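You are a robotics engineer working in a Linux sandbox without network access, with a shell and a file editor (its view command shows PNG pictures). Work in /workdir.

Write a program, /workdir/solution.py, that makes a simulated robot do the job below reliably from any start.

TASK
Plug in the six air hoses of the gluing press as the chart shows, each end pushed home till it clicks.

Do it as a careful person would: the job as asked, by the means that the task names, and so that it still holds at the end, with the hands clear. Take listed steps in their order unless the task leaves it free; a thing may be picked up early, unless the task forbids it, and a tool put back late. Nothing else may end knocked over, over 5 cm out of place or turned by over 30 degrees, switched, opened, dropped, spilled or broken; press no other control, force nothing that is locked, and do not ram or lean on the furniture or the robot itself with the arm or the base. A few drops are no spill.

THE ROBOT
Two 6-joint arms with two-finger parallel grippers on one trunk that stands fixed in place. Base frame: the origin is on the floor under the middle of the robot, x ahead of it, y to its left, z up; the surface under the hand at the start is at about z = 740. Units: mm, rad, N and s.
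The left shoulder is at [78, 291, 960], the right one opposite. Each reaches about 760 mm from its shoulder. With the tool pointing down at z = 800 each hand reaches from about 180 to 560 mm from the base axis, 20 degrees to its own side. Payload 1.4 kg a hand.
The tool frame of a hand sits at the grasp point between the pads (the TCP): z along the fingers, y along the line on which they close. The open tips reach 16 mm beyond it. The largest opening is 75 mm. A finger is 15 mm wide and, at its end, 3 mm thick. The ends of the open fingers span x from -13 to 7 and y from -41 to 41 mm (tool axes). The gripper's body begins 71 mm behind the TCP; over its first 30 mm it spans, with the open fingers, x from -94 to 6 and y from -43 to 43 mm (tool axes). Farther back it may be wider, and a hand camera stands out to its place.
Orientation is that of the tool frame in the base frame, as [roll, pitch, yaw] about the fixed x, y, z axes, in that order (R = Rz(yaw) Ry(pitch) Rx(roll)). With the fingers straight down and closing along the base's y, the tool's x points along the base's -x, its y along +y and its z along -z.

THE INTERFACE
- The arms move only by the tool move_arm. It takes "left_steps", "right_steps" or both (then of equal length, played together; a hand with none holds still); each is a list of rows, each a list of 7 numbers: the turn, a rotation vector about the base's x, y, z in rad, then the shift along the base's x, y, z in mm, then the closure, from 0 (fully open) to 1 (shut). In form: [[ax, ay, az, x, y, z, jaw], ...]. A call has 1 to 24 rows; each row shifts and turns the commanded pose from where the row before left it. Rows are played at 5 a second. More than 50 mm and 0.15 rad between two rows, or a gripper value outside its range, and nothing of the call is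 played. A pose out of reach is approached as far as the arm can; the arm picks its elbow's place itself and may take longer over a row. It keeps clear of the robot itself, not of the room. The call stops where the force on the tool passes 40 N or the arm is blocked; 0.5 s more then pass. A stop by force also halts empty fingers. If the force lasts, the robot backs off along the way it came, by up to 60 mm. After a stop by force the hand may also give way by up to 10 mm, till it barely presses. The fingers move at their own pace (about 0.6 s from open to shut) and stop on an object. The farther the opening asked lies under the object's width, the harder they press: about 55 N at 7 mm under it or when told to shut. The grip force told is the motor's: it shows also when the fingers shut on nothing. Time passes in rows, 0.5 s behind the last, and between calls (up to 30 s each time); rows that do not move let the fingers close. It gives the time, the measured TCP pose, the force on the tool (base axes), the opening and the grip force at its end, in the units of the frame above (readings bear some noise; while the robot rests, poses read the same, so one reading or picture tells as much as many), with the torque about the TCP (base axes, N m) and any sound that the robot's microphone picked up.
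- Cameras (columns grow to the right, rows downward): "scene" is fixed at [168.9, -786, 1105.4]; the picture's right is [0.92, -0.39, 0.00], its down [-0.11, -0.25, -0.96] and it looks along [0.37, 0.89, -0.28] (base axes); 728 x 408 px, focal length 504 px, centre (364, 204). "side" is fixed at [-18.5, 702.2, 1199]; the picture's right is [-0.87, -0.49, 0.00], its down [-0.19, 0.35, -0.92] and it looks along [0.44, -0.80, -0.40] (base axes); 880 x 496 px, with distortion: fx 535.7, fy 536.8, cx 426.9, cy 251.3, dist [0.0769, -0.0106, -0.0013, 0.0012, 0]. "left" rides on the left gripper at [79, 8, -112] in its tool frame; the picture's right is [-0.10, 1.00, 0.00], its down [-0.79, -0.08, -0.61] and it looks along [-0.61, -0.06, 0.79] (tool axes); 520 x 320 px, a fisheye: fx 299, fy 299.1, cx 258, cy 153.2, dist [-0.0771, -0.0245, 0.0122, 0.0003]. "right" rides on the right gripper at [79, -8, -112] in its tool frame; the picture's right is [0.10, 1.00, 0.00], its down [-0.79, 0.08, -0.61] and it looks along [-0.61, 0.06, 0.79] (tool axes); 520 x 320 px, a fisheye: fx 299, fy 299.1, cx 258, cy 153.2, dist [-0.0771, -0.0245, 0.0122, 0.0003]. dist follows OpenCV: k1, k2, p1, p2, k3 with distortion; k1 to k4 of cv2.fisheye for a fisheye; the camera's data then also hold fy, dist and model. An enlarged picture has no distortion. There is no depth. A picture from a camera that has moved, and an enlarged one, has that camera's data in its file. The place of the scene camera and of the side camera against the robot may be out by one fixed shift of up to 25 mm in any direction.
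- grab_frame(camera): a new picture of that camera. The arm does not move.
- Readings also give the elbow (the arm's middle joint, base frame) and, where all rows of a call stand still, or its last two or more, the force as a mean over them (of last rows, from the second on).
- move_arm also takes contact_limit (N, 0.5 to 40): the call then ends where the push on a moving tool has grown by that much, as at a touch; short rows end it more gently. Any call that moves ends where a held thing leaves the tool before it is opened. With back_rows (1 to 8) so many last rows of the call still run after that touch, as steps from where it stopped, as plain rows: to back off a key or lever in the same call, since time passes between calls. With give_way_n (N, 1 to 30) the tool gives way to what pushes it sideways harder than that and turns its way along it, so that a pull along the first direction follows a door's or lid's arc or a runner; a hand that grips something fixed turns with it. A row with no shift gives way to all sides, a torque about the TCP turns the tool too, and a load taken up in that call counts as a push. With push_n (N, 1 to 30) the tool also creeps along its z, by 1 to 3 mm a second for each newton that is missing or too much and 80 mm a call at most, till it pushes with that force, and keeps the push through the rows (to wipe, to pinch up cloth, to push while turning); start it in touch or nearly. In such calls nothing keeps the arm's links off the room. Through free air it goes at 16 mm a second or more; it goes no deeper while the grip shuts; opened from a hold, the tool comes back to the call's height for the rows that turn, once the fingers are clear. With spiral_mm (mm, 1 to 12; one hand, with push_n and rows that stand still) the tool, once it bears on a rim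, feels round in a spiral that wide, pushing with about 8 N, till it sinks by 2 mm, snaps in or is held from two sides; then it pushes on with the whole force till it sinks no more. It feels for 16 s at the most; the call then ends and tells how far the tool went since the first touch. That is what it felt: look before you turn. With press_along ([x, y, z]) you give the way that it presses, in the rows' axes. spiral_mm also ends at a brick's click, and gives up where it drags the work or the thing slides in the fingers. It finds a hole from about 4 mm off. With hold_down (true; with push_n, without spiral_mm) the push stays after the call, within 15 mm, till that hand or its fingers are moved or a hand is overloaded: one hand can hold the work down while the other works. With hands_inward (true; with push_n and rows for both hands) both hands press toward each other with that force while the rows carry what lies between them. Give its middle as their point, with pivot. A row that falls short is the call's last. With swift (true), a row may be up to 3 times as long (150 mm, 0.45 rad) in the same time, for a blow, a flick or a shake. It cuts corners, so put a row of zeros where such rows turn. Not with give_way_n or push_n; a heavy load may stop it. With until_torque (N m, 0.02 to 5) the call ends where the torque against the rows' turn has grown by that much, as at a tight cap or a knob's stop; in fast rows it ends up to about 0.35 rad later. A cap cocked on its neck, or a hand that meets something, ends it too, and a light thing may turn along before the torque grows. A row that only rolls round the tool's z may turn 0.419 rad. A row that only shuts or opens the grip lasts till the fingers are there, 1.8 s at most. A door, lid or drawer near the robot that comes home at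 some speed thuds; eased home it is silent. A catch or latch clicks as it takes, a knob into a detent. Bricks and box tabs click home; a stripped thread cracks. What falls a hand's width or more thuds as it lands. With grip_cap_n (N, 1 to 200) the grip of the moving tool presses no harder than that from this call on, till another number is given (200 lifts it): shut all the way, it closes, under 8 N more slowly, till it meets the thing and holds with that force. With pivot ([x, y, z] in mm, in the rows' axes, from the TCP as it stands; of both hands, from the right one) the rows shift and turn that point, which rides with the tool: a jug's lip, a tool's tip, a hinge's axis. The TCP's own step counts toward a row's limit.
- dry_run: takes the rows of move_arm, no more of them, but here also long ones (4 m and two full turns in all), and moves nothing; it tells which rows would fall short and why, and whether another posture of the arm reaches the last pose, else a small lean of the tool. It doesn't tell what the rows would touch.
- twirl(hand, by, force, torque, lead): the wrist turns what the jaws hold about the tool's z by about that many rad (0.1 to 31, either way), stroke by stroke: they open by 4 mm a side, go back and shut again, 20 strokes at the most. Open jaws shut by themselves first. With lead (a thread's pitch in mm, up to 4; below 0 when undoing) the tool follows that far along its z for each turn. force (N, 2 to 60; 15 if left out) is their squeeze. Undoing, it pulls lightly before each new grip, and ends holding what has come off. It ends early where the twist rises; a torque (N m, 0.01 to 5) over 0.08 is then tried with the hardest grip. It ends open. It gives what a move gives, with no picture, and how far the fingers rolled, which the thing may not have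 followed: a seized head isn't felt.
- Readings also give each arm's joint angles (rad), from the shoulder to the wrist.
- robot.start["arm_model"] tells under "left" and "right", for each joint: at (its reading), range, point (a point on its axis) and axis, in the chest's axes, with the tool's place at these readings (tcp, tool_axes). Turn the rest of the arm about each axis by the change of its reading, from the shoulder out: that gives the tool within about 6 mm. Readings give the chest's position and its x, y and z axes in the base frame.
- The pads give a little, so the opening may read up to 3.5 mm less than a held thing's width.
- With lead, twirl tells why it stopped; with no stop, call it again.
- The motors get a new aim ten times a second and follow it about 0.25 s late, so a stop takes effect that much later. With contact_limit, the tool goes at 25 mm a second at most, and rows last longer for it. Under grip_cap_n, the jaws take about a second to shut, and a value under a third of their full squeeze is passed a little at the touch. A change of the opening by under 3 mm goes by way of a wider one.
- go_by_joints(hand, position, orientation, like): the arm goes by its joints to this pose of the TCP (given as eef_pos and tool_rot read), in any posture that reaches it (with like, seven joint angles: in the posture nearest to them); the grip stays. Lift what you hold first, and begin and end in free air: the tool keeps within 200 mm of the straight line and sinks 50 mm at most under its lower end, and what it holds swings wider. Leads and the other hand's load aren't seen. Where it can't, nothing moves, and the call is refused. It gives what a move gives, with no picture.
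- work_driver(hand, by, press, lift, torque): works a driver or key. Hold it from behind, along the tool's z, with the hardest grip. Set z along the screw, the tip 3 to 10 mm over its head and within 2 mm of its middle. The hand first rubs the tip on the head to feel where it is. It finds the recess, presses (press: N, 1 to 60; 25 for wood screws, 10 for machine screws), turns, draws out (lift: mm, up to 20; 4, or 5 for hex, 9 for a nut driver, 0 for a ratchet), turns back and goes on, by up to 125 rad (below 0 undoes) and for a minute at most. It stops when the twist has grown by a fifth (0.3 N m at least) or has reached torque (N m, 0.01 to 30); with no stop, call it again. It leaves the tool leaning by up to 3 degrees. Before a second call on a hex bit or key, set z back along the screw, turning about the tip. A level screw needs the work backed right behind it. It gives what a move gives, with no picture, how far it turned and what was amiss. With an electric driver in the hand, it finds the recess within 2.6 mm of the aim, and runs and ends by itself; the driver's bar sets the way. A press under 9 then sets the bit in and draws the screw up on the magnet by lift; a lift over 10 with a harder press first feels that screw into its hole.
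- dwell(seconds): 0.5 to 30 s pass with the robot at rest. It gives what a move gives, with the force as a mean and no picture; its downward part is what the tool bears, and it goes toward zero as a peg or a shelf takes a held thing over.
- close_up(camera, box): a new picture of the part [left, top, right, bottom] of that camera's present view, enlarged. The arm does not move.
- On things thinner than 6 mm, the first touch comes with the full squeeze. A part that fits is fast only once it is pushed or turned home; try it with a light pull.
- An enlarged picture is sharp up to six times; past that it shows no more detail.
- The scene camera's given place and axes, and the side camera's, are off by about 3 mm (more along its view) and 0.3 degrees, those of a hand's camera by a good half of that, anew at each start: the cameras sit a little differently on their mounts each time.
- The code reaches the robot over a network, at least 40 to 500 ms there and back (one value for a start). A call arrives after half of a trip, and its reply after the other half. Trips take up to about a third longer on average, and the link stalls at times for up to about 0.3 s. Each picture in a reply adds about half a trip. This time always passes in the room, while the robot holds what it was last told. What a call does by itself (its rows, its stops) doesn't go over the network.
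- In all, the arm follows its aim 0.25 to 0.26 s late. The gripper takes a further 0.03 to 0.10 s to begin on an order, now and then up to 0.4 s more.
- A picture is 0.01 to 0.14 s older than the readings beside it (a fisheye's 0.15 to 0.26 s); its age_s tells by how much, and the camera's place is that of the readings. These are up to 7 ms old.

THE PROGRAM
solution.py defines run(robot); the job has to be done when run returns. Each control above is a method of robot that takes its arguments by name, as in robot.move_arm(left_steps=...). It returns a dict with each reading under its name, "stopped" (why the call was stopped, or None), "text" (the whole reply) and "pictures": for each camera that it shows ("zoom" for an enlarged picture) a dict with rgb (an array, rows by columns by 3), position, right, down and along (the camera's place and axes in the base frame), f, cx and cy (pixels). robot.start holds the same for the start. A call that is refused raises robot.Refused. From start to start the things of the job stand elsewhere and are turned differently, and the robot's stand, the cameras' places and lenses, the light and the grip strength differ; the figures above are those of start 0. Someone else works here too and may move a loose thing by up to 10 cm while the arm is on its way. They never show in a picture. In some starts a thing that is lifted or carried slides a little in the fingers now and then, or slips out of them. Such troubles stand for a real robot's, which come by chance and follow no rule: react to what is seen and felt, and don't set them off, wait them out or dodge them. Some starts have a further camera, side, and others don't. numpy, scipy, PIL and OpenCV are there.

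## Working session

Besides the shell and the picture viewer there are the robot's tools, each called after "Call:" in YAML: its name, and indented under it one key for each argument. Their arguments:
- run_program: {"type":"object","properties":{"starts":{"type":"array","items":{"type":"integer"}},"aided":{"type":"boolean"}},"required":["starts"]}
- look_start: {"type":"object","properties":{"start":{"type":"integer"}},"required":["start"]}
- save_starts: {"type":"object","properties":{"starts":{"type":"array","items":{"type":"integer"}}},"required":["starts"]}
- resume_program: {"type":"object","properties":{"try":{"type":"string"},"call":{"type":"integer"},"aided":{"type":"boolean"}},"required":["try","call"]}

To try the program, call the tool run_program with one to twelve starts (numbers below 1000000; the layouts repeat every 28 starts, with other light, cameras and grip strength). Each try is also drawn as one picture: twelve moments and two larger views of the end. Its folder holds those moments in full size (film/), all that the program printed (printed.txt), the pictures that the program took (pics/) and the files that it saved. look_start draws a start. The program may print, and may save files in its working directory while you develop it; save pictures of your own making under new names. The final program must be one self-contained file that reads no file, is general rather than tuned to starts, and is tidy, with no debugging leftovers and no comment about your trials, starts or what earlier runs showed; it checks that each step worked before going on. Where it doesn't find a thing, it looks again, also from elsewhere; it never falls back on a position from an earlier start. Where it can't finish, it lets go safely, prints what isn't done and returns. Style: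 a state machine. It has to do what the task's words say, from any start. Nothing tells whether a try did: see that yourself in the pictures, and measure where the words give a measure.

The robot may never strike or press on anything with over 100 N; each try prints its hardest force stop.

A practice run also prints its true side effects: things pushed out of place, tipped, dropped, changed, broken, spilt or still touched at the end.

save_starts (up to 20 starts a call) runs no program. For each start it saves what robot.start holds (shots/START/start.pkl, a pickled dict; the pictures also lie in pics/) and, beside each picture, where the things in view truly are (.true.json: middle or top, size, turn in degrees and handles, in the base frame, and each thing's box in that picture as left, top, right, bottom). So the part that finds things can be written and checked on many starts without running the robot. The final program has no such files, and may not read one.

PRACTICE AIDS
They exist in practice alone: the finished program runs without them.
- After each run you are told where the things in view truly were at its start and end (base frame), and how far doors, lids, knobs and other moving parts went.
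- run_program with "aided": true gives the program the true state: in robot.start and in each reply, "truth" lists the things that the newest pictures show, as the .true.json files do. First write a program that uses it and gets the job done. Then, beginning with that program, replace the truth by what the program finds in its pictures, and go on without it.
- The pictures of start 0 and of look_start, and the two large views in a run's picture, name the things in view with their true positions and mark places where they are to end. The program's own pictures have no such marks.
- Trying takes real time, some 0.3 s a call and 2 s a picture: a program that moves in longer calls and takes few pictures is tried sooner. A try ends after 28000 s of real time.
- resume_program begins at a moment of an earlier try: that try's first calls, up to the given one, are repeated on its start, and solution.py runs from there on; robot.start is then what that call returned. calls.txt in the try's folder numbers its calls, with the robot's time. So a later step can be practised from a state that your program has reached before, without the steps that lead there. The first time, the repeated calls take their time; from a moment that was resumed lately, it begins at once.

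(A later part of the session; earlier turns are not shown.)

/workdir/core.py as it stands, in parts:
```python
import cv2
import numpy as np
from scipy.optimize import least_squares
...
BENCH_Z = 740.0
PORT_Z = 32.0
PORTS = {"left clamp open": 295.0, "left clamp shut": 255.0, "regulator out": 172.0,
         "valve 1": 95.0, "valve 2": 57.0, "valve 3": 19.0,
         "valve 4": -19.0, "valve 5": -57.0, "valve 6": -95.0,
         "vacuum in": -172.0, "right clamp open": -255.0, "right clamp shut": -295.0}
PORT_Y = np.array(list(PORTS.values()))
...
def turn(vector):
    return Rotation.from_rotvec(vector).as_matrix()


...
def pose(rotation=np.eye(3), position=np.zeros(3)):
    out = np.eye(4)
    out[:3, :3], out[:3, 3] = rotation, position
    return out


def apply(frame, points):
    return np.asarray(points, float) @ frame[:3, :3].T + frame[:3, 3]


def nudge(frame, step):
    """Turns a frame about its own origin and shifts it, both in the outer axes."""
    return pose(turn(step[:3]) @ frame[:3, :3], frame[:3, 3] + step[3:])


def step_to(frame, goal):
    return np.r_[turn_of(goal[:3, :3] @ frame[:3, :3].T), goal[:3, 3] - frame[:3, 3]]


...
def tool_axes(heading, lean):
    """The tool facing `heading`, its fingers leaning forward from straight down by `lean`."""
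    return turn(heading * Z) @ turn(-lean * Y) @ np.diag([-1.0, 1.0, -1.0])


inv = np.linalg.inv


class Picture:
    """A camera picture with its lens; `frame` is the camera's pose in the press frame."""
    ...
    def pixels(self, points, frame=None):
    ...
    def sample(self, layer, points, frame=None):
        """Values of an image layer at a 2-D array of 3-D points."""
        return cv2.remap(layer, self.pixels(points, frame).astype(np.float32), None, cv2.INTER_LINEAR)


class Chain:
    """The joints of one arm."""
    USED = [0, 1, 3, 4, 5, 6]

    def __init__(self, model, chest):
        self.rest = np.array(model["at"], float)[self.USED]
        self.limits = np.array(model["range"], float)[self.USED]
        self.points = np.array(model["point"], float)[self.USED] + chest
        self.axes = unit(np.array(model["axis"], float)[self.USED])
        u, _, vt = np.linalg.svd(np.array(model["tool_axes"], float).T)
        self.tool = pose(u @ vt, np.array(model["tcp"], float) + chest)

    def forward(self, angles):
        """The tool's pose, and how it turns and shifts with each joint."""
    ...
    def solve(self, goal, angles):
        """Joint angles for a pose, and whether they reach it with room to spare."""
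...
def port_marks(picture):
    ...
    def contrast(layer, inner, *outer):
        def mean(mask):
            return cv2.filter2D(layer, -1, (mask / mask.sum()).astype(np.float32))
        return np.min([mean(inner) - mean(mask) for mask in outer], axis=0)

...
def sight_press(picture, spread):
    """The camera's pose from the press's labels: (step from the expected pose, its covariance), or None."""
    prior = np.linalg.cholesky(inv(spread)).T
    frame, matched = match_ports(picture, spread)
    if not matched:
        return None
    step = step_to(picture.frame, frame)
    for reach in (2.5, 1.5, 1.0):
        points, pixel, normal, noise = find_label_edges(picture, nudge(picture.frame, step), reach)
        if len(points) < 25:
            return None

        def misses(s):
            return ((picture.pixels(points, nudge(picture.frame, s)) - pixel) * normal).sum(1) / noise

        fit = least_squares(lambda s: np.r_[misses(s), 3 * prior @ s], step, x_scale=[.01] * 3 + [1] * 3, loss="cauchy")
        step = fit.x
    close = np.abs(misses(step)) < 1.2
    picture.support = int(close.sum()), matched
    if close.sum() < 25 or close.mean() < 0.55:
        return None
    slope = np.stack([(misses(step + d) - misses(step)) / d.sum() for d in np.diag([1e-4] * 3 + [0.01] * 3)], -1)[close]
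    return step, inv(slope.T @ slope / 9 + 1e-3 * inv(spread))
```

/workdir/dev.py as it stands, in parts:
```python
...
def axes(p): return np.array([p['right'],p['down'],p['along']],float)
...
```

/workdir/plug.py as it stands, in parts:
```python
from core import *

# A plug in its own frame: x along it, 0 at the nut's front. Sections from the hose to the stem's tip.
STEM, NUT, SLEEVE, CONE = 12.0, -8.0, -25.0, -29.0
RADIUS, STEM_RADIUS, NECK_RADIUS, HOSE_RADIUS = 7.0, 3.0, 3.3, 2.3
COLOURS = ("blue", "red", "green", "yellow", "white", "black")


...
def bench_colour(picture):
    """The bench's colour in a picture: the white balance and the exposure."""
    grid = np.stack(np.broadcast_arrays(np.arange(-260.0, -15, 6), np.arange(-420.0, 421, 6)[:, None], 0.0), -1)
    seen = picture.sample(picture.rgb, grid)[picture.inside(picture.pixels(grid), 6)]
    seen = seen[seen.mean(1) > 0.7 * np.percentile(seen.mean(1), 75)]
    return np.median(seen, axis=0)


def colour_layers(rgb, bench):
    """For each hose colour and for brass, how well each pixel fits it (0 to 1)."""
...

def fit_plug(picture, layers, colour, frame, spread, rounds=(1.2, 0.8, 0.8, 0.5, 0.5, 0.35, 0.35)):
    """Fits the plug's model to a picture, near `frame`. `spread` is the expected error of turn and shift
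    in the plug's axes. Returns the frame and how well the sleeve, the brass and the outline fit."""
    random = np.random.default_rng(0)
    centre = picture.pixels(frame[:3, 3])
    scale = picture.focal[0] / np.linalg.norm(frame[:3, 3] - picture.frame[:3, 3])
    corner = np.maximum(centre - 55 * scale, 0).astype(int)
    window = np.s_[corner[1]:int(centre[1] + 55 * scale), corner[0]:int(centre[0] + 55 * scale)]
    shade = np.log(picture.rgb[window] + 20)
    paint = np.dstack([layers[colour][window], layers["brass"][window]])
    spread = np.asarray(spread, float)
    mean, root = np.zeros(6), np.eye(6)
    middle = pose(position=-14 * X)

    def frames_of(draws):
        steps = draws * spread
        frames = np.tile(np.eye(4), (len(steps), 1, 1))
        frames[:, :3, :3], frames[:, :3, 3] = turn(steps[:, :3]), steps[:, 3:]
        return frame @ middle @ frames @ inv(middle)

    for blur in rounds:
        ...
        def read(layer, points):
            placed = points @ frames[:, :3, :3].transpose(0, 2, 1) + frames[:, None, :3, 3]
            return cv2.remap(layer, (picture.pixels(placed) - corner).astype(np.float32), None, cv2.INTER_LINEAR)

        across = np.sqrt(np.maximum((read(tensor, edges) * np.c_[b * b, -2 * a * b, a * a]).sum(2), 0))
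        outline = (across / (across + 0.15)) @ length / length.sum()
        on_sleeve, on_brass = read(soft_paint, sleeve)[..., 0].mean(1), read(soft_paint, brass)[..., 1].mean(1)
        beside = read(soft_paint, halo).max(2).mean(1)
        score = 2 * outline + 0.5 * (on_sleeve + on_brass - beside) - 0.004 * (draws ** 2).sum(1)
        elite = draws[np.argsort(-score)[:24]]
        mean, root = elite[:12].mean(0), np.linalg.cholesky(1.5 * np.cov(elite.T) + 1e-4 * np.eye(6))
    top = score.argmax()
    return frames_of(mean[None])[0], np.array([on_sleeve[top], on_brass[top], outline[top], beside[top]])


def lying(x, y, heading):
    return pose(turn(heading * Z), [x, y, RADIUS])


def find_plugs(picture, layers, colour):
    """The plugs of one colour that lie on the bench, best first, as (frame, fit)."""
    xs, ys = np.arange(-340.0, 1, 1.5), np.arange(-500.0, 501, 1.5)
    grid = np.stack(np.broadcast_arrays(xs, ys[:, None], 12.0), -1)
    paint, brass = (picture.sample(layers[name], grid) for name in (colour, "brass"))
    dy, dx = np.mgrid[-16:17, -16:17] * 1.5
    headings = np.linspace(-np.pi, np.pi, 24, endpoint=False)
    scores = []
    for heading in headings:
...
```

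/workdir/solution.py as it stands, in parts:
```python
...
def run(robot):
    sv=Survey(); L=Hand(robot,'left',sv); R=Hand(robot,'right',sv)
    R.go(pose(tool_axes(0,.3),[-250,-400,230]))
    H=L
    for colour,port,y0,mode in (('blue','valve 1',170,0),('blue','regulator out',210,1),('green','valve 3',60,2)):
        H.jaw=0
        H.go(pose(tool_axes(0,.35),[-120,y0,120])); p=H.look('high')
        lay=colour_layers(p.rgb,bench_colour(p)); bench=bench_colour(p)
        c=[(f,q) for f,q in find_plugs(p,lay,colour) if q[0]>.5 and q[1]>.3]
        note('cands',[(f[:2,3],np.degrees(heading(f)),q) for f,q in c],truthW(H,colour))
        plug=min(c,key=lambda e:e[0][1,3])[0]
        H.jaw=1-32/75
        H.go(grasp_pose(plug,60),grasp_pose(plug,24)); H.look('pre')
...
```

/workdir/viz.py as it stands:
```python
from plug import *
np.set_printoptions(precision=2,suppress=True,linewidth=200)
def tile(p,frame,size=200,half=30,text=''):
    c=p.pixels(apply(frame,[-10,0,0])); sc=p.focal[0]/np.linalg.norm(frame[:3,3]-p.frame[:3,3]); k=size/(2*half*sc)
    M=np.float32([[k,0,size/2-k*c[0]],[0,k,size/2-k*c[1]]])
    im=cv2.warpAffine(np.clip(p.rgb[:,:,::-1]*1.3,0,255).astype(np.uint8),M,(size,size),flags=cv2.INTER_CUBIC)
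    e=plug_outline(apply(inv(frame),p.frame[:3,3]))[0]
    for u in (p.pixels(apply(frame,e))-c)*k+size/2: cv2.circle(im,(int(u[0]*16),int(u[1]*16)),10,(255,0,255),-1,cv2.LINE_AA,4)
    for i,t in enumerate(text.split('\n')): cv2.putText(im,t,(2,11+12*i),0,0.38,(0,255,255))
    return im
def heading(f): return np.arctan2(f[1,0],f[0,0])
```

View /workdir/tmp/a.png

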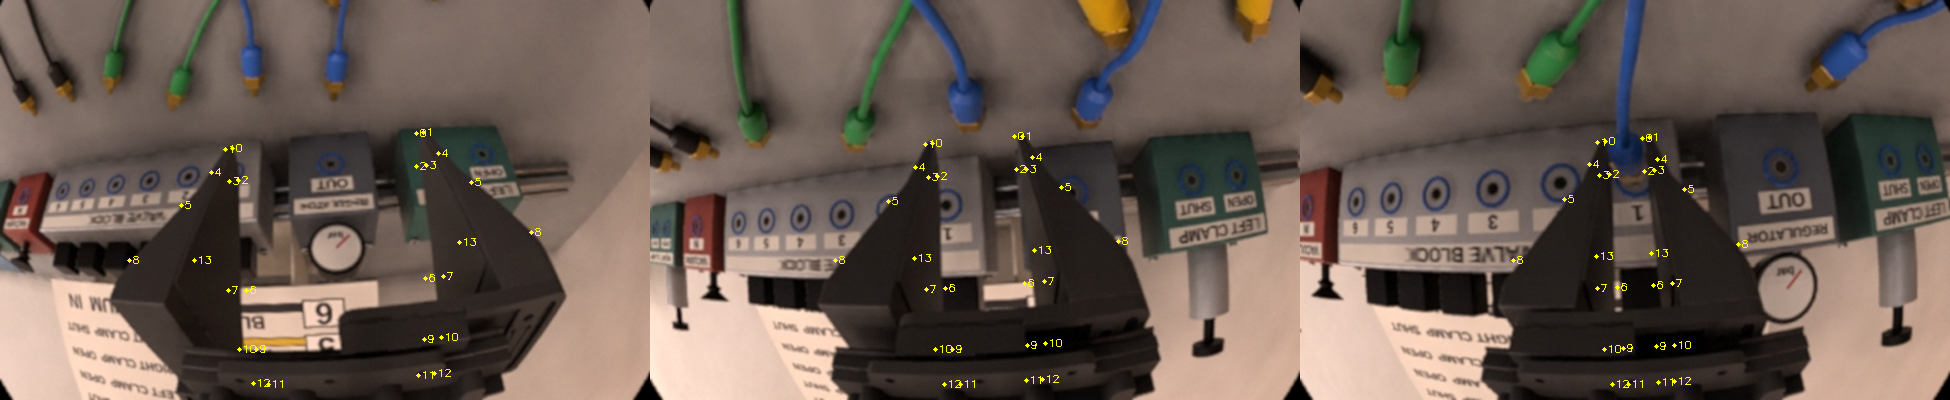

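```bash
cd /workdir && df -h . | tail -1 && mkdir -p src && python3 - <<'EOF'
core=open('core.py').read().replace("    picture.support = int(close.sum()), matched\n","")
open('src/a_core.py','w').write(core)
plug=open('plug.py').read().replace("from core import *\n","")
open('src/b_plug.py','w').write(plug)
EOF
python3 - <<'EOF'
s=open('/workdir/src/b_plug.py').read()
a=s.index("def find_plugs")
s=s[:a]+'''def heading_of(frame):
    return np.arctan2(frame[1, 0], frame[0, 0])


def top_view(picture, layer, height):
    """A layer of a picture as a map of the bench; what the fingers hide counts as empty."""
    return picture.sample(layer * picture.free, np.stack(np.broadcast_arrays(MAP_X, MAP_Y[:, None], height), -1))


def find_plugs(picture, colour):
    """The frames of the plugs of one colour that lie on the bench, best first."""
    paint, brass = (top_view(picture, picture.layers[name], 12.0) for name in (colour, "brass"))
    dy, dx = np.mgrid[-16:17, -16:17] * MAP_STEP
    headings = np.linspace(-np.pi, np.pi, 24, endpoint=False)
    scores = []
    for heading in headings:
        along = dx * np.cos(heading) + dy * np.sin(heading) - 10
        aside = np.abs(dy * np.cos(heading) - dx * np.sin(heading))
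        scores.append(np.minimum(mean_over(paint, (along > SLEEVE + 1) & (along < NUT - 1) & (aside < 4.5)),
                                 mean_over(brass, (along > NUT + 1) & (along < -1) & (aside < 4.5)))
                      + 0.2 * mean_over(brass, (along > 0) & (along < 8) & (aside < 2))
                      - 0.3 * mean_over(np.maximum(paint, brass), (along > SLEEVE) & (along < 8) & (np.abs(aside - 12) < 2)))
    best = np.max(scores, axis=0)
    rows, columns = np.nonzero((best == cv2.dilate(best, np.ones((11, 11)))) & (best > 0.35))
    fits = []
    for k in np.argsort(-best[rows, columns])[:5]:
        row, column = rows[k], columns[k]
        heading = headings[np.argmax([score[row, column] for score in scores])]
        for flip in (0, np.pi) if colour == "yellow" else (0,):
            frame = lying(MAP_X[column], MAP_Y[row], heading) @ pose(position=-4 * X) @ pose(turn(flip * Z)) @ pose(position=14 * X)
            fits.append(fit_plug(picture, colour, frame, [0, 0, 0.25, 3.5, 2.5, 0]))
    found = []
    for fit in sorted(fits, key=lambda fit: -fit.score):
        whole = picture.sample(picture.free, apply(fit.frame, [[[CONE, 0, 0], [NUT, 0, 0], [STEM / 2, 0, 0]]])).min() > 0.5
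        if whole and fit.sleeve > 0.35 and fit.brass > 0.3 and all(apart(fit.frame, other) > 12 for other in found):
            found.append(fit.frame)
    return found


def apart(plug, other):
    return np.linalg.norm(apply(plug, MIDDLE) - apply(other, MIDDLE))
'''
s=s.replace('COLOURS = ("blue", "red", "green", "yellow", "white", "black")\n','''MIDDLE = -14 * X
MAP_STEP = 1.5
MAP_X, MAP_Y = np.arange(-340.0, 1, MAP_STEP), np.arange(-500.0, 501, MAP_STEP)
Fit = namedtuple("Fit", "frame score sleeve brass outline beside")
''')
s=s.replace("def fit_plug(picture, layers, colour, frame","def fit_plug(picture, colour, frame").replace('layers[colour][window], layers["brass"][window]','picture.layers[colour][window], picture.layers["brass"][window]')
s=s.replace("middle = pose(position=-14 * X)","middle = pose(position=MIDDLE)")
s=s.replace("return frames_of(mean[None])[0], np.array([on_sleeve[top], on_brass[top], outline[top], beside[top]])","return Fit(frames_of(mean[None])[0], score[top], on_sleeve[top], on_brass[top], outline[top], beside[top])")
s=s.replace("Returns the frame and how well the sleeve, the brass and the outline fit.","")
open('/workdir/src/b_plug.py','w').write(s)
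c=open('/workdir/src/a_core.py').read()
c=c.replace("import cv2\n","from collections import Counter, namedtuple\n\nimport cv2\n",1)
c=c.replace('''        def mean(mask):
            return cv2.filter2D(layer, -1, (mask / mask.sum()).astype(np.float32))
        return np.min([mean(inner) - mean(mask) for mask in outer], axis=0)''','''        return mean_over(layer, inner) - np.max([mean_over(layer, mask) for mask in outer], axis=0)''')
c=c.replace("inv = np.linalg.inv\n",'''def mean_over(layer, mask):
    return cv2.filter2D(layer, -1, (mask / mask.sum()).astype(np.float32))


inv = np.linalg.inv
''')
open('/workdir/src/a_core.py','w').write(c)
EOF
cat > src/c_arm.py <<'EOF'


class Survey:
    """A Kalman filter for the press's place and for the errors of the arms' joint readings."""
    SLOTS = {"left": slice(3, 9), "right": slice(9, 15)}
    WOBBLE = np.diag([.005, .007, .005, 1.2, 1.2, 1.2]) ** 2

    def __init__(self):
        droop = [0, .003, .006, .024, 0, 0]
        self.mean = np.r_[532.0, -5.0, 0.0, droop, droop]
        self.cover = np.diag(np.r_[20, 22, .03, 2 * [.015, .01, .012, .025, .03, .045]]) ** 2

    def press(self, mean=None):
        mean = self.mean if mean is None else mean
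        return pose(turn(mean[2] * Z), [mean[0], mean[1], BENCH_Z])

    def tool(self, hand, mean=None):
        mean = self.mean if mean is None else mean
        return inv(self.press(mean)) @ hand.chain.forward(hand.angles + mean[self.SLOTS[hand.name]])[0] @ hand.slack

    def locate(self, hand, picture):
        """Gives the picture its true camera pose and learns from it; False if the press doesn't show."""
        def camera(mean):
            return self.tool(hand, mean) @ hand.mount

        picture.frame = camera(self.mean)
        slope = np.stack([step_to(picture.frame, camera(self.mean + d)) / 1e-4 for d in 1e-4 * np.eye(15)], -1)
        spread = slope @ self.cover @ slope.T + self.WOBBLE
        sighting = sight_press(picture, 2 * spread)
        if sighting is None:
            return False
        step, noise = sighting
        about_labels = np.r_[Y, np.cross(Y, picture.frame[:3, 3] - [0, 0, 52])]
        weight = inv(spread + noise + 0.015 ** 2 * np.outer(about_labels, about_labels))
        gain = self.cover @ slope.T @ weight
        self.mean, self.cover = self.mean + gain @ step, self.cover - gain @ slope @ self.cover
        picture.frame = nudge(picture.frame, spread @ weight @ step)
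        return True


# One finger in the tool frame, from its gripping face outwards, and the bulk of the hand behind the fingers.
FINGER = np.array([(6, 0, 16), (6, 3, 16), (-8, 0, 13), (-8, 4, 13), (-42, 0, -19), (-42, 8, -19), (-67, 0, -35),
                   (-67, 8, -35), (-94, 0, -42), (-94, 8, -42), (6, 0, -65), (6, 29, -60)], float)
BULK = np.array([(x, y, z) for x, z in ((-94, -71), (6, -71), (95, -100)) for y in (-43, 43)], float)
WIDE, NARROW, SHUT = 75.0, 26.0, 0.0


def finger_points(gap):
    return [(FINGER + gap / 2 * Y) * [1, side, 1] for side in (1, -1)]


def clears_press(tool):
    """Whether the hand, a little open, is clear of the press at this pose."""
    x, _, z = apply(tool, np.concatenate([*finger_points(NARROW), BULK])).T
    return bool(np.all(x < np.where(z < 84, -4, 18)))


class Hand:
    """One arm with its gripper and camera. Poses are true ones, in the press frame."""

    def __init__(self, robot, name, survey):
        self.robot, self.name, self.survey = robot, name, survey
        self.side = 1 if name == "left" else -1
        self.chain = Chain(robot.start["arm_model"][name], np.array(robot.start["chest position"], float))
        self.jaw, self.offset = 0.0, np.eye(4)
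        self.take(robot.start)
        self.view = Picture(robot.start["pictures"][name])
        self.mount = inv(self.told) @ self.view.told

    def take(self, reply):
        def reading(key):
            return np.array(reply[f"{self.name}_{key}"], float)

        self.told = pose(Rotation.from_euler("xyz", reading("tool_rot")).as_matrix(), reading("eef_pos"))
        self.angles = reading("joint angles")[Chain.USED]
        self.slack = inv(self.chain.forward(self.angles)[0]) @ self.told
        self.gap, self.force = float(reading("finger_gap")), reading("wrist_force")
        self.stopped, self.heard = reply.get("stopped"), str(reply.get("heard", ""))

    @property
    def tool(self):
        return self.survey.tool(self) @ self.offset

    def can_reach(self, goal):
        return clears_press(goal) and self.chain.solve(self.survey.press() @ goal, Chain.READY * [self.side, 1, 1, 1, 1, 1])[1]

    def reading_for(self, goal):
        """What the tool's pose will read when it is truly at the goal."""
        errors = self.survey.mean[Survey.SLOTS[self.name]]
        goal = self.survey.press() @ goal @ inv(self.slack @ self.offset)
        angles, _ = self.chain.solve(goal, self.angles + errors)
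        return self.chain.forward(angles - errors)[0] @ inv(self.chain.forward(angles)[0]) @ goal @ self.slack

    def play(self, steps, **options):
        """Plays steps of turn and shift (base axes); False if they were cut short."""
        rows = [[*map(float, step), self.jaw] for step in steps]
        for first in range(0, len(rows), 24):
            self.take(self.robot.move_arm(**{self.name + "_steps": rows[first:first + 24]}, **options))
            if self.stopped:
                return False
        return True

    def go(self, *goals, pace=35.0):
        steps, at = [], self.told
        for goal in map(self.reading_for, goals):
            step, at = step_to(at, goal), goal
            count = int(max(np.linalg.norm(step[:3]) / 0.13, np.linalg.norm(step[3:]) / pace)) + 1
            steps += [step / count] * count
        return self.play(steps)

    def settle(self, goal, tolerance, point=np.zeros(3)):
        """Goes to a near pose, till a point of the tool is there within a tolerance for each of the goal's axes."""
        for _ in range(4):
            self.go(goal)
            if np.all(np.abs(apply(self.tool, point) - apply(goal, point)) < tolerance):
                break

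    def travel(self, goal, height, pace=35.0):
        """Goes up to a height, across, and down to the goal; the hand turns by way of facing forward."""
        ends = [pose(frame[:3, :3], np.r_[frame[:2, 3], max(frame[2, 3], height)]) for frame in (self.tool, goal)]
        turned = heading_of(ends[1] @ FACING) - heading_of(ends[0] @ FACING)
        halfway = pose(turn(turned / 2 * Z) @ ends[0][:3, :3], (ends[0][:3, 3] + ends[1][:3, 3]) / 2)
        return self.go(ends[0], *[halfway] * (abs(turned) > 2), ends[1], goal, pace=pace)

    def touch_down(self):
        """Lowers the fingertips till they meet something."""
        self.play([np.r_[0, 0, 0, 0, 0, -2.0]] * int(self.tool[2, 3] / 2 - 3), contact_limit=4)

    def set_gap(self, gap):
        """The opening that the fingers take with the next move."""
        self.jaw = 1 - gap / WIDE

    def grip(self, gap):
        self.set_gap(gap)
        self.play([np.zeros(6)])

    def look(self):
        picture = Picture(self.robot.grab_frame(camera=self.name)["pictures"][self.name])
        picture.sighted = self.survey.locate(self, picture)
        if picture.sighted:
            self.offset = inv(self.survey.tool(self)) @ picture.frame @ inv(self.mount)
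        picture.bench = bench_colour(picture)
        self.view = self.prepare(picture, picture.bench)
        return picture

    def zoom(self, point, half):
        """An enlarged picture of the last view, reaching `half` mm round a point."""
        size = np.array(self.view.rgb.shape[1::-1])
        half = min(half * self.view.focal[0] / np.linalg.norm(point - self.view.frame[:3, 3]), size[1] / 2)
        centre = np.clip(self.view.pixels(point), half, size - half)
        reply = self.robot.close_up(camera=self.name, box=[int(v) for v in np.r_[centre - half, centre + half]])
        return self.prepare(Picture(reply["pictures"]["zoom"]), self.view.bench)

    def prepare(self, picture, bench):
        """Gives a picture its camera's pose, its colour layers, and a mask of what the fingers leave free."""
        picture.frame = self.tool @ self.mount
        picture.layers = colour_layers(picture.rgb, bench)
        picture.free = np.ones(picture.rgb.shape[:2], np.float32)
        for finger in finger_points(self.gap):
            outline = cv2.convexHull(picture.pixels(finger, self.mount).astype(np.int32))
            cv2.fillConvexPoly(picture.free, outline, 0)
        return picture
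EOF
python3 - <<'EOF'
c=open('/workdir/src/a_core.py').read()
c=c.replace("    USED = [0, 1, 3, 4, 5, 6]\n","    USED = [0, 1, 3, 4, 5, 6]\n    READY = np.array([0.3, 0.6, 1.5, 0.3, 1.57, 0.0])\n")
c=c.replace("inv = np.linalg.inv\n","inv = np.linalg.inv\nFACING = pose(turn(-np.pi / 2 * Z) @ np.eye(3))\n")
open('/workdir/src/a_core.py','w').write(c)
EOF
python3 - <<'EOF'
import pickle,numpy as np
d=pickle.load(open('/workdir/shots/23/start.pkl','rb'))
print(d['left_joint angles'],d['right_joint angles'],d['arm_model']['right']['axis'],d['arm_model']['right']['range'],d.keys())
EOF
```

```text
/dev/vda        252G  1.9G   80G   3% /
[0.497, 0.202, 0.0, 1.513, 1.421, 1.574, 0.494] [0.506, 0.216, 0.0, 1.496, 1.422, 1.564, 0.503] [[0.0, 0.0, 1.0], [-0.485, 0.8745, 0.0], [0.0, 0.0, 0.0], [-0.485, 0.8745, 0.0], [-0.485, 0.8745, 0.0], [-0.8745, -0.485, -0.0076], [0.0034, 0.0097, -0.9999]] [[-2.58309, 3.01942], [-1.53589, 2.05949], [0.0, 0.0], [0.03491, 3.05433], [-1.53589, 1.53589], [0.03491, 3.10669], [-2.05949, 2.05949]] dict_keys(['stopped', 'text', 'time_s', 'left_eef_pos', 'left_tool_rot', 'left_wrist_force', 'left_ft_torque', 'left_finger_gap', 'left_grasp_force', 'left_joint angles', 'left_elbow', 'right_eef_pos', 'right_tool_rot', 'right_wrist_force', 'right_ft_torque', 'right_finger_gap', 'right_grasp_force', 'right_joint angles', 'right_elbow', 'chest position', 'chest axes', 'pictures', 'arm_model'])
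```

```bash
cd /workdir && python3 - <<'EOF'
c=open('src/a_core.py').read()
c=c.replace("FACING = pose(turn(-np.pi / 2 * Z) @ np.eye(3))\n","")
open('src/a_core.py','w').write(c)
c=open('src/b_plug.py').read()
c=c.replace("    return np.arctan2(frame[1, 0], frame[0, 0])","    \"\"\"Which way a plug or a tool faces, seen from above.\"\"\"\n    return np.arctan2(-frame[0, 1], frame[1, 1])")
open('src/b_plug.py','w').write(c)
c=open('src/c_arm.py').read()
c=c.replace(" @ FACING","").replace("Chain.READY * [self.side, 1, 1, 1, 1, 1]","Chain.READY")
open('src/c_arm.py','w').write(c)
EOF
cat > src/d_job.py <<'EOF'


# The chart, in the order of work: short hoses first, then those that change sides.
CHART = {"valve 1": "blue", "regulator out": "blue", "valve 6": "black", "vacuum in": "black",
         "valve 3": "green", "right clamp open": "white", "left clamp shut": "red", "valve 2": "red",
         "right clamp shut": "yellow", "valve 5": "yellow", "valve 4": "white", "left clamp open": "green"}
LEAN = np.radians(40)
GRIP_X, HOME_X = -24.0, -1.5
CARRY_Z, TRAVEL_Z = 85.0, 100.0
ATTEMPTS = 8


def grip_on(plug, lean=LEAN, flip=0.0):
    """The tool's pose with its fingertips round a plug's sleeve, as deep as the plug's underside."""
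    axes = tool_axes(heading_of(plug) + flip, lean)
    tip = apply(plug, (-18.3 if lean > 0.5 and not flip else -16.5) * X) - RADIUS * Z
    return pose(axes, tip - axes @ ([6, 0, 16] if lean else [0, 0, 16]))


def at_port(port, x, rise=0.0):
    return pose(position=[x, PORTS[port], PORT_Z + rise])


def raised(frame, by):
    return pose(frame[:3, :3], frame[:3, 3] + by * Z)


def vantage(x, y, height=300.0):
    """The tool's pose that shows a place on the bench between the open fingers."""
    return pose(tool_axes(0, 0), [max(x - 0.6 * height, -340) + 79, y, height - 112])


class Job:
    """The state machine: each state is a method that returns the next one."""

    def __init__(self, robot):
        survey = Survey()
        self.hands = [Hand(robot, name, survey) for name in ("left", "right")]
        self.hand = self.hands[0]
        self.open_ports = list(CHART)
        self.attempts = Counter()
        self.loose = {colour: [] for colour in CHART.values()}
        self.port = self.plug = self.grasp = self.spot = self.held = None

    @property
    def colour(self):
        return CHART[self.port]

    def partner(self):
        return next(port for port in CHART if CHART[port] == self.colour and port != self.port)

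    def run(self):
        state = self.get_bearings
        while state:
            state = state()

    # ---- helpers

    def park(self, hand):
        hand.travel(pose(tool_axes(0, 0.2), [-250, 400 * hand.side, 220]), 150)

    def use(self, hand):
        if hand is not self.hand:
            self.park(self.hand)
            self.hand = hand
        return hand

    def look_at(self, x, y):
        """A picture of the bench round a place, by the hand in use if that is near enough."""
        hand = self.hand if y * self.hand.side > -70 else self.hands[int(y < 0)]
        self.use(hand).set_gap(WIDE)
        hand.travel(vantage(x, y), TRAVEL_Z)
        return hand.look()

    def pushers(self):
        return [hand for hand in self.hands if hand.can_reach(raised(grip_on(at_port(self.port, -8)), 0) @ pose(position=15 * Z))
                or PORTS[self.port] * hand.side > -60]

    def holding(self):
        return 12.5 < self.hand.gap < 17.5

    def withdraw(self):
        """Opens the fingers a little and draws them back and up."""
        hand = self.hand
        hand.grip(NARROW)
        back = hand.tool @ pose(position=-25 * Z)
        hand.go(back, raised(back, 35))

    # ---- states

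    def get_bearings(self):
        """Each hand looks over its half of the bench, which places the press and the plugs."""
        self.park(self.hands[1])
        for y in (230, 90, -90, -230):
            picture = self.look_at(-110, y)
            for colour, plugs in self.loose.items():
                plugs += [plug for plug in find_plugs(picture, colour) if all(apart(plug, other) > 20 for other in plugs)]
        return self.choose_end

    def choose_end(self):
        left = [port for port in self.open_ports if self.attempts[port] < ATTEMPTS]
        if not left:
            return self.finish
        self.port = left[0]
        self.attempts[self.port] += 1
        return self.find_plug

    def find_plug(self):
        """Finds the loose plugs of the hose, and takes the one on the port's side."""
        wanted = 1 + (self.partner() in self.open_ports)
        hints = [plug[:2, 3] for plug in self.loose[self.colour]] or [np.array([-110, PORTS[self.port]])]
        centre = np.mean(hints, axis=0)
        places = sorted(((x, y) for x in (-90, -220) for y in (330, 190, 60, -60, -190, -330)),
                        key=lambda place: np.linalg.norm(place - centre))
        found = []
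        for count, place in enumerate(([centre] if np.ptp(hints, axis=0).max() < 120 else hints) + places):
            for plug in find_plugs(self.look_at(*place), self.colour):
                if all(apart(plug, other) > 20 for other in found):
                    found.append(plug)
            if len(found) >= wanted or (found and count >= 4):
                break
        self.loose[self.colour] = found = found[:wanted]
        if not found:
            self.attempts[self.port] += ATTEMPTS // 2
            return self.choose_end
        side = np.sign(PORTS[self.port] - PORTS[self.partner()])
        self.plug = max(found, key=lambda plug: side * plug[1, 3])
        return self.plan

    def plan(self):
        """Chooses the hand and the grasp: straight to the port, or else by way of a free spot on the bench."""
        self.spot, self.grasp = None, (LEAN, 0.0)
        pushers = sorted((hand for hand in self.hands if PORTS[self.port] * hand.side > -60),
                         key=lambda hand: -hand.side * (PORTS[self.port] + self.plug[1, 3]))
        for hand in pushers:
            if hand.can_reach(grip_on(self.plug)):
                self.use(hand)
                return self.hover
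        return self.plan_relay

    def plan_relay(self):
        port_y = PORTS[self.port]
        pusher = self.hands[int(port_y < 0)]
        mover = self.hands[int(self.plug[1, 3] < 0)]
        y = np.clip(self.plug[1, 3], -330, 330) if mover is pusher else 30 * pusher.side
        self.use(mover)
        picture = self.look_at(-130, y)
        for spot in free_spots(picture, self.colour, np.array([-130, y])):
            for grasp in ((lean, flip) for lean in (LEAN, LEAN / 2, 0.0) for flip in (0.0, np.pi)):
                if (pusher.can_reach(grip_on(spot)) and mover.can_reach(grip_on(self.plug, *grasp))
                        and mover.can_reach(grip_on(spot, *grasp))):
                    self.spot, self.grasp = spot, grasp
                    self.use(mover)
                    return self.hover
        return self.choose_end

    def hover(self):
        """Looks at the plug again from close by, in case it has been moved."""
        hand = self.hand
        hand.set_gap(NARROW)
        hand.travel(raised(grip_on(self.plug, *self.grasp) @ pose(position=-30 * Z), 25), TRAVEL_Z)
        hand.look()
        fit = fit_plug(hand.zoom(apply(self.plug, MIDDLE), 40), self.colour, self.plug, [0, 0, .08, 3, 3, 0])
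        if fit.outline < 0.3 or fit.sleeve + fit.brass < 0.6:
            return self.choose_end
        self.plug = fit.frame
        return self.pick_up

    def pick_up(self):
        hand = self.hand
        goal = grip_on(self.plug, *self.grasp)
        hand.go(raised(goal, 8) @ pose(position=-20 * Z), raised(goal, 8))
        hand.settle(raised(goal, 7), [3, 2, 3])
        hand.touch_down()
        hand.grip(SHUT)
        if not self.holding():
            self.withdraw()
            return self.choose_end
        self.held = inv(grip_on(self.plug, *self.grasp)) @ self.plug
        self.held[:3, 3] += inv(hand.tool)[:3, :3] @ self.plug[:3, 0] * ((goal - hand.tool)[:3, 3] @ self.plug[:3, 0])
        self.loose[self.colour] = [plug for plug in self.loose[self.colour] if apart(plug, self.plug) > 20]
        return self.carry if self.spot is None else self.relay

    def relay(self):
        """Lays the plug down on the chosen spot."""
        hand = self.hand
        hand.travel(raised(self.spot @ inv(self.held), 8), CARRY_Z, pace=25)
        if self.holding():
            hand.touch_down()
        self.loose[self.colour].append(hand.tool @ self.held)
        self.withdraw()
        partner = self.partner()
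        if partner in self.open_ports and not self.attempts[partner]:
            self.open_ports.remove(self.port)
            self.open_ports.insert(self.open_ports.index(partner) + 1, self.port)
        return self.choose_end

    def carry(self):
        hand = self.hand
        hand.travel(at_port(self.port, -40, 10) @ inv(self.held), CARRY_Z, pace=25)
        self.misses = 0
        return self.line_up

    def line_up(self):
        """Measures how the plug sits in the fingers and sets its tip before the hole."""
        hand = self.hand
        if self.holding():
            hand.go(at_port(self.port, -22) @ inv(self.held))
        if not self.holding():
            self.loose[self.colour].append(hand.tool @ self.held)
            self.withdraw()
            return self.choose_end
        hand.look()
        expected = hand.tool @ self.held
        fit = fit_plug(hand.zoom(apply(expected, MIDDLE), 22), self.colour, expected, [0, .05, .02, 0.5, 1.5, 1.5])
        self.held[:3, 3] = apply(inv(hand.tool), fit.frame[:3, 3])
        tip = apply(self.held, STEM * X)
        hand.settle(at_port(self.port, -16, 0.7) @ inv(self.held), [2, 0.7, 0.8], tip)
        return self.push

    def push(self):
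        """Pushes along the port's axis, making up for the arm's give, till the plug clicks."""
        hand = self.hand
        start, forward = hand.told, hand.survey.press()[:3, 0]
        commanded, clicked = np.zeros(6), False
        for advance in [8.0] + [4.5] * 11:
            step = step_to(hand.told, start)
            step[3:] += forward * (advance - step[3:] @ forward)
            commanded += step
            went_on = hand.play([step / 2] * 2)
            clicked = "snap" in hand.heard or "click" in hand.heard
            depth, _, height = (hand.tool @ self.held)[:3, 3]
            if clicked or not went_on or (depth < -10 and (height < PORT_Z - 3 or commanded[3:] @ forward > 20)):
                break
        if went_on:
            hand.play([(step_to(start, hand.told) - commanded) / 4] * 4)
        if clicked:
            self.open_ports.remove(self.port)
            self.withdraw()
            return self.choose_end
        self.misses += 1
        hand.go(pose(position=-15 * X) @ hand.tool)
        if self.misses < 4:
            return self.line_up
        self.spot = lying(-110, PORTS[self.port], 0)
        return self.relay

    def finish(self):
        self.park(self.hand)
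        for port in self.open_ports:
            print(f"Not done: the {CHART[port]} hose is not plugged into {port}.")


def free_spots(picture, colour, near):
    """Places to lay a plug down, the clearest and nearest first."""
    taken = top_view(picture, np.max([layer for layer in picture.layers.values()], axis=0), 5.0)
    taken += 0.05 * (1 - top_view(picture, np.ones_like(picture.free), 5.0))
    dy, dx = np.mgrid[-30:31, -30:31] * MAP_STEP
    weight = np.exp(-((dx + 12) / 26) ** 4 - (dy / 17) ** 4)
    cost = (1500 * mean_over(taken, weight) + np.hypot(0.6 * (MAP_X - near[0]), MAP_Y[:, None] - near[1]))[::4, ::4]
    cost[:, (MAP_X[::4] > -70) | (MAP_X[::4] < -210)] = np.inf
    for row, column in np.array(np.unravel_index(np.argsort(cost, axis=None)[:120:2], cost.shape)).T:
        yield lying(MAP_X[4 * column], MAP_Y[4 * row], 0.0)


def run(robot):
    Job(robot).run()
EOF
cat > src/z_dev.py <<'EOF'


# ---------------- development hooks
import pickle, time, functools
np.set_printoptions(precision=1,suppress=True,linewidth=220)
_LOG=open('log.txt','w'); _REC=[]; _S=dict(n=0,t=0,truth=None,state='',job=None,pic=None)
def note(*a): print(*a,file=_LOG,flush=True)
def deg(s): return np.r_[np.degrees(s[:3]),s[3:]]
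def short(f): return '(%.1f %.1f %.1f h%.0f p%.0f)'%(*f[:3,3],np.degrees(heading_of(f)),np.degrees(np.arcsin(np.clip(f[2,0],-1,1))))
def truths(colour):
    out=[]
    for t in _S['truth'] or []:
        if t['name']==colour+' hose plug':
            h=np.radians(t['yaw']+90); out.append('[%.0f %.0f %.0f h%.0f t%.0f]'%(*(np.array(t['centre'])-[536,-10,740]+[8.5*np.cos(h),8.5*np.sin(h),0]),t['yaw']+90,t['tilt']))
    return ' '.join(out)
class Proxy:
    def __init__(s,r): s.r=r; s.start=r.start; s.Refused=r.Refused
    def __getattr__(s,k):
        def call(**kw):
            out=getattr(s.r,k)(**kw); _S['n']+=1; _S['t']=out.get('time_s',_S['t'])
            if out.get('pictures'): _S['truth']=out.get('truth')
            return out
        return call
def wrap(owner,name,after):
    f=getattr(owner,name) if not isinstance(owner,dict) else owner[name]
    @functools.wraps(f)
    def g(*a,**k):
        r=f(*a,**k); after(r,*a,**k); return r
    if isinstance(owner,dict): owner[name]=g
    else: setattr(owner,name,g)
def _play(r,h,steps,**o):
    note('   %d %.0fs %s %d'%(_S['n'],_S['t'],h.name[0],len(steps)),deg(np.sum(steps,0)) if len(steps) else '','at',h.tool[:3,3],'F',h.force,'gap',h.gap,h.heard,(h.stopped or '')[:90])
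wrap(Hand,'play',_play)
def _prep(r,h,p,b):
    p.n=_S['n']; j=_S['job']
    _REC.append(dict(kind='pic',n=p.n,hand=h.name,zoom=p.fisheye is None,frame=p.frame,tool=h.tool,gap=h.gap,bench=b,truth=_S['truth'],state=_S['state'],port=j.port,sighted=getattr(p,'sighted',None),mount=h.mount,press=h.survey.press()))
    if p.fisheye is not None: note('  look',p.n,h.name,'sighted',p.sighted,'offset',deg(step_to(np.eye(4),h.offset)))
wrap(Hand,'prepare',_prep)
def _fit(r,p,c,f,s,*a,**k):
    _REC.append(dict(kind='fit',n=p.n,colour=c,prior=f,spread=s,fit=tuple(r),state=_S['state']))
    if p.fisheye is None: note('  fit',p.n,c,short(f),'->',short(r.frame),(np.array(r[1:])*100).round().astype(int),truths(c))
wrap(globals(),'fit_plug',_fit)
wrap(globals(),'find_plugs',lambda r,p,c:(r or _S['state']!='get_bearings') and note('  found',p.n,c,*map(short,r),truths(c)))
def _run(self):
    _S['job']=self; state=self.get_bearings
    try:
        while state:
            _S['state']=state.__name__; note('%s %s %s try %d t=%.0f n=%d'%(state.__name__.upper(),self.port,CHART.get(self.port),self.attempts[self.port],_S['t'],_S['n']),short(self.spot) if state.__name__=='relay' else '')
            state=state()
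            if _S['t']>LIMIT: note('TIME'); break
    finally:
        pickle.dump(_REC,open('rec.pkl','wb')); note('END open',self.open_ports,dict(self.attempts))
Job.run=_run
LIMIT=1300
def run(robot):
    Job(Proxy(robot)).run()
EOF
cat > build.sh <<'EOF'
#!/bin/bash
cd /workdir; cat src/a_core.py src/b_plug.py src/c_arm.py src/d_job.py > final.py
if [ "$1" = final ]; then cp final.py solution.py; else cat final.py src/z_dev.py > solution.py; fi
python3 -c "import final"
EOF
chmod +x build.sh && ./build.sh && head -5 runs/010_start23/calls.txt && ls runs/010_start23/pics | sed -n 1,14p && cat runs/010_start23/pics/007_zoom.json | head -40
```

```text
1 2.3 s move_arm
2 4.5 s move_arm
3 4.8 s grab_frame
4 7.9 s move_arm
5 8.3 s grab_frame
000_left.json
000_left.png
000_right.json
000_right.png
000_scene.json
000_scene.png
000_side.json
000_side.png
003_left.json
003_left.png
006_left.json
006_left.png
007_zoom.json
007_zoom.png
{"position": [308.6, 141.6, 817.9], "right": [0.2189, 0.9749, 0.0407], "down": [0.178, -0.081, 0.9807], "along": [0.9594, -0.2074, -0.1913], "f": 1165.2, "cx": 277.9, "cy": 543.9, "age_s": 0.232}
```

```bash
cd /workdir && python3 - <<'EOF'
c=open('src/d_job.py').read()
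a=c.index("    def pushers(self):"); b=c.index("    def holding(self):")
open('src/d_job.py','w').write(c[:a]+c[b:])
EOF
./build.sh
```

```text
(no output)
```

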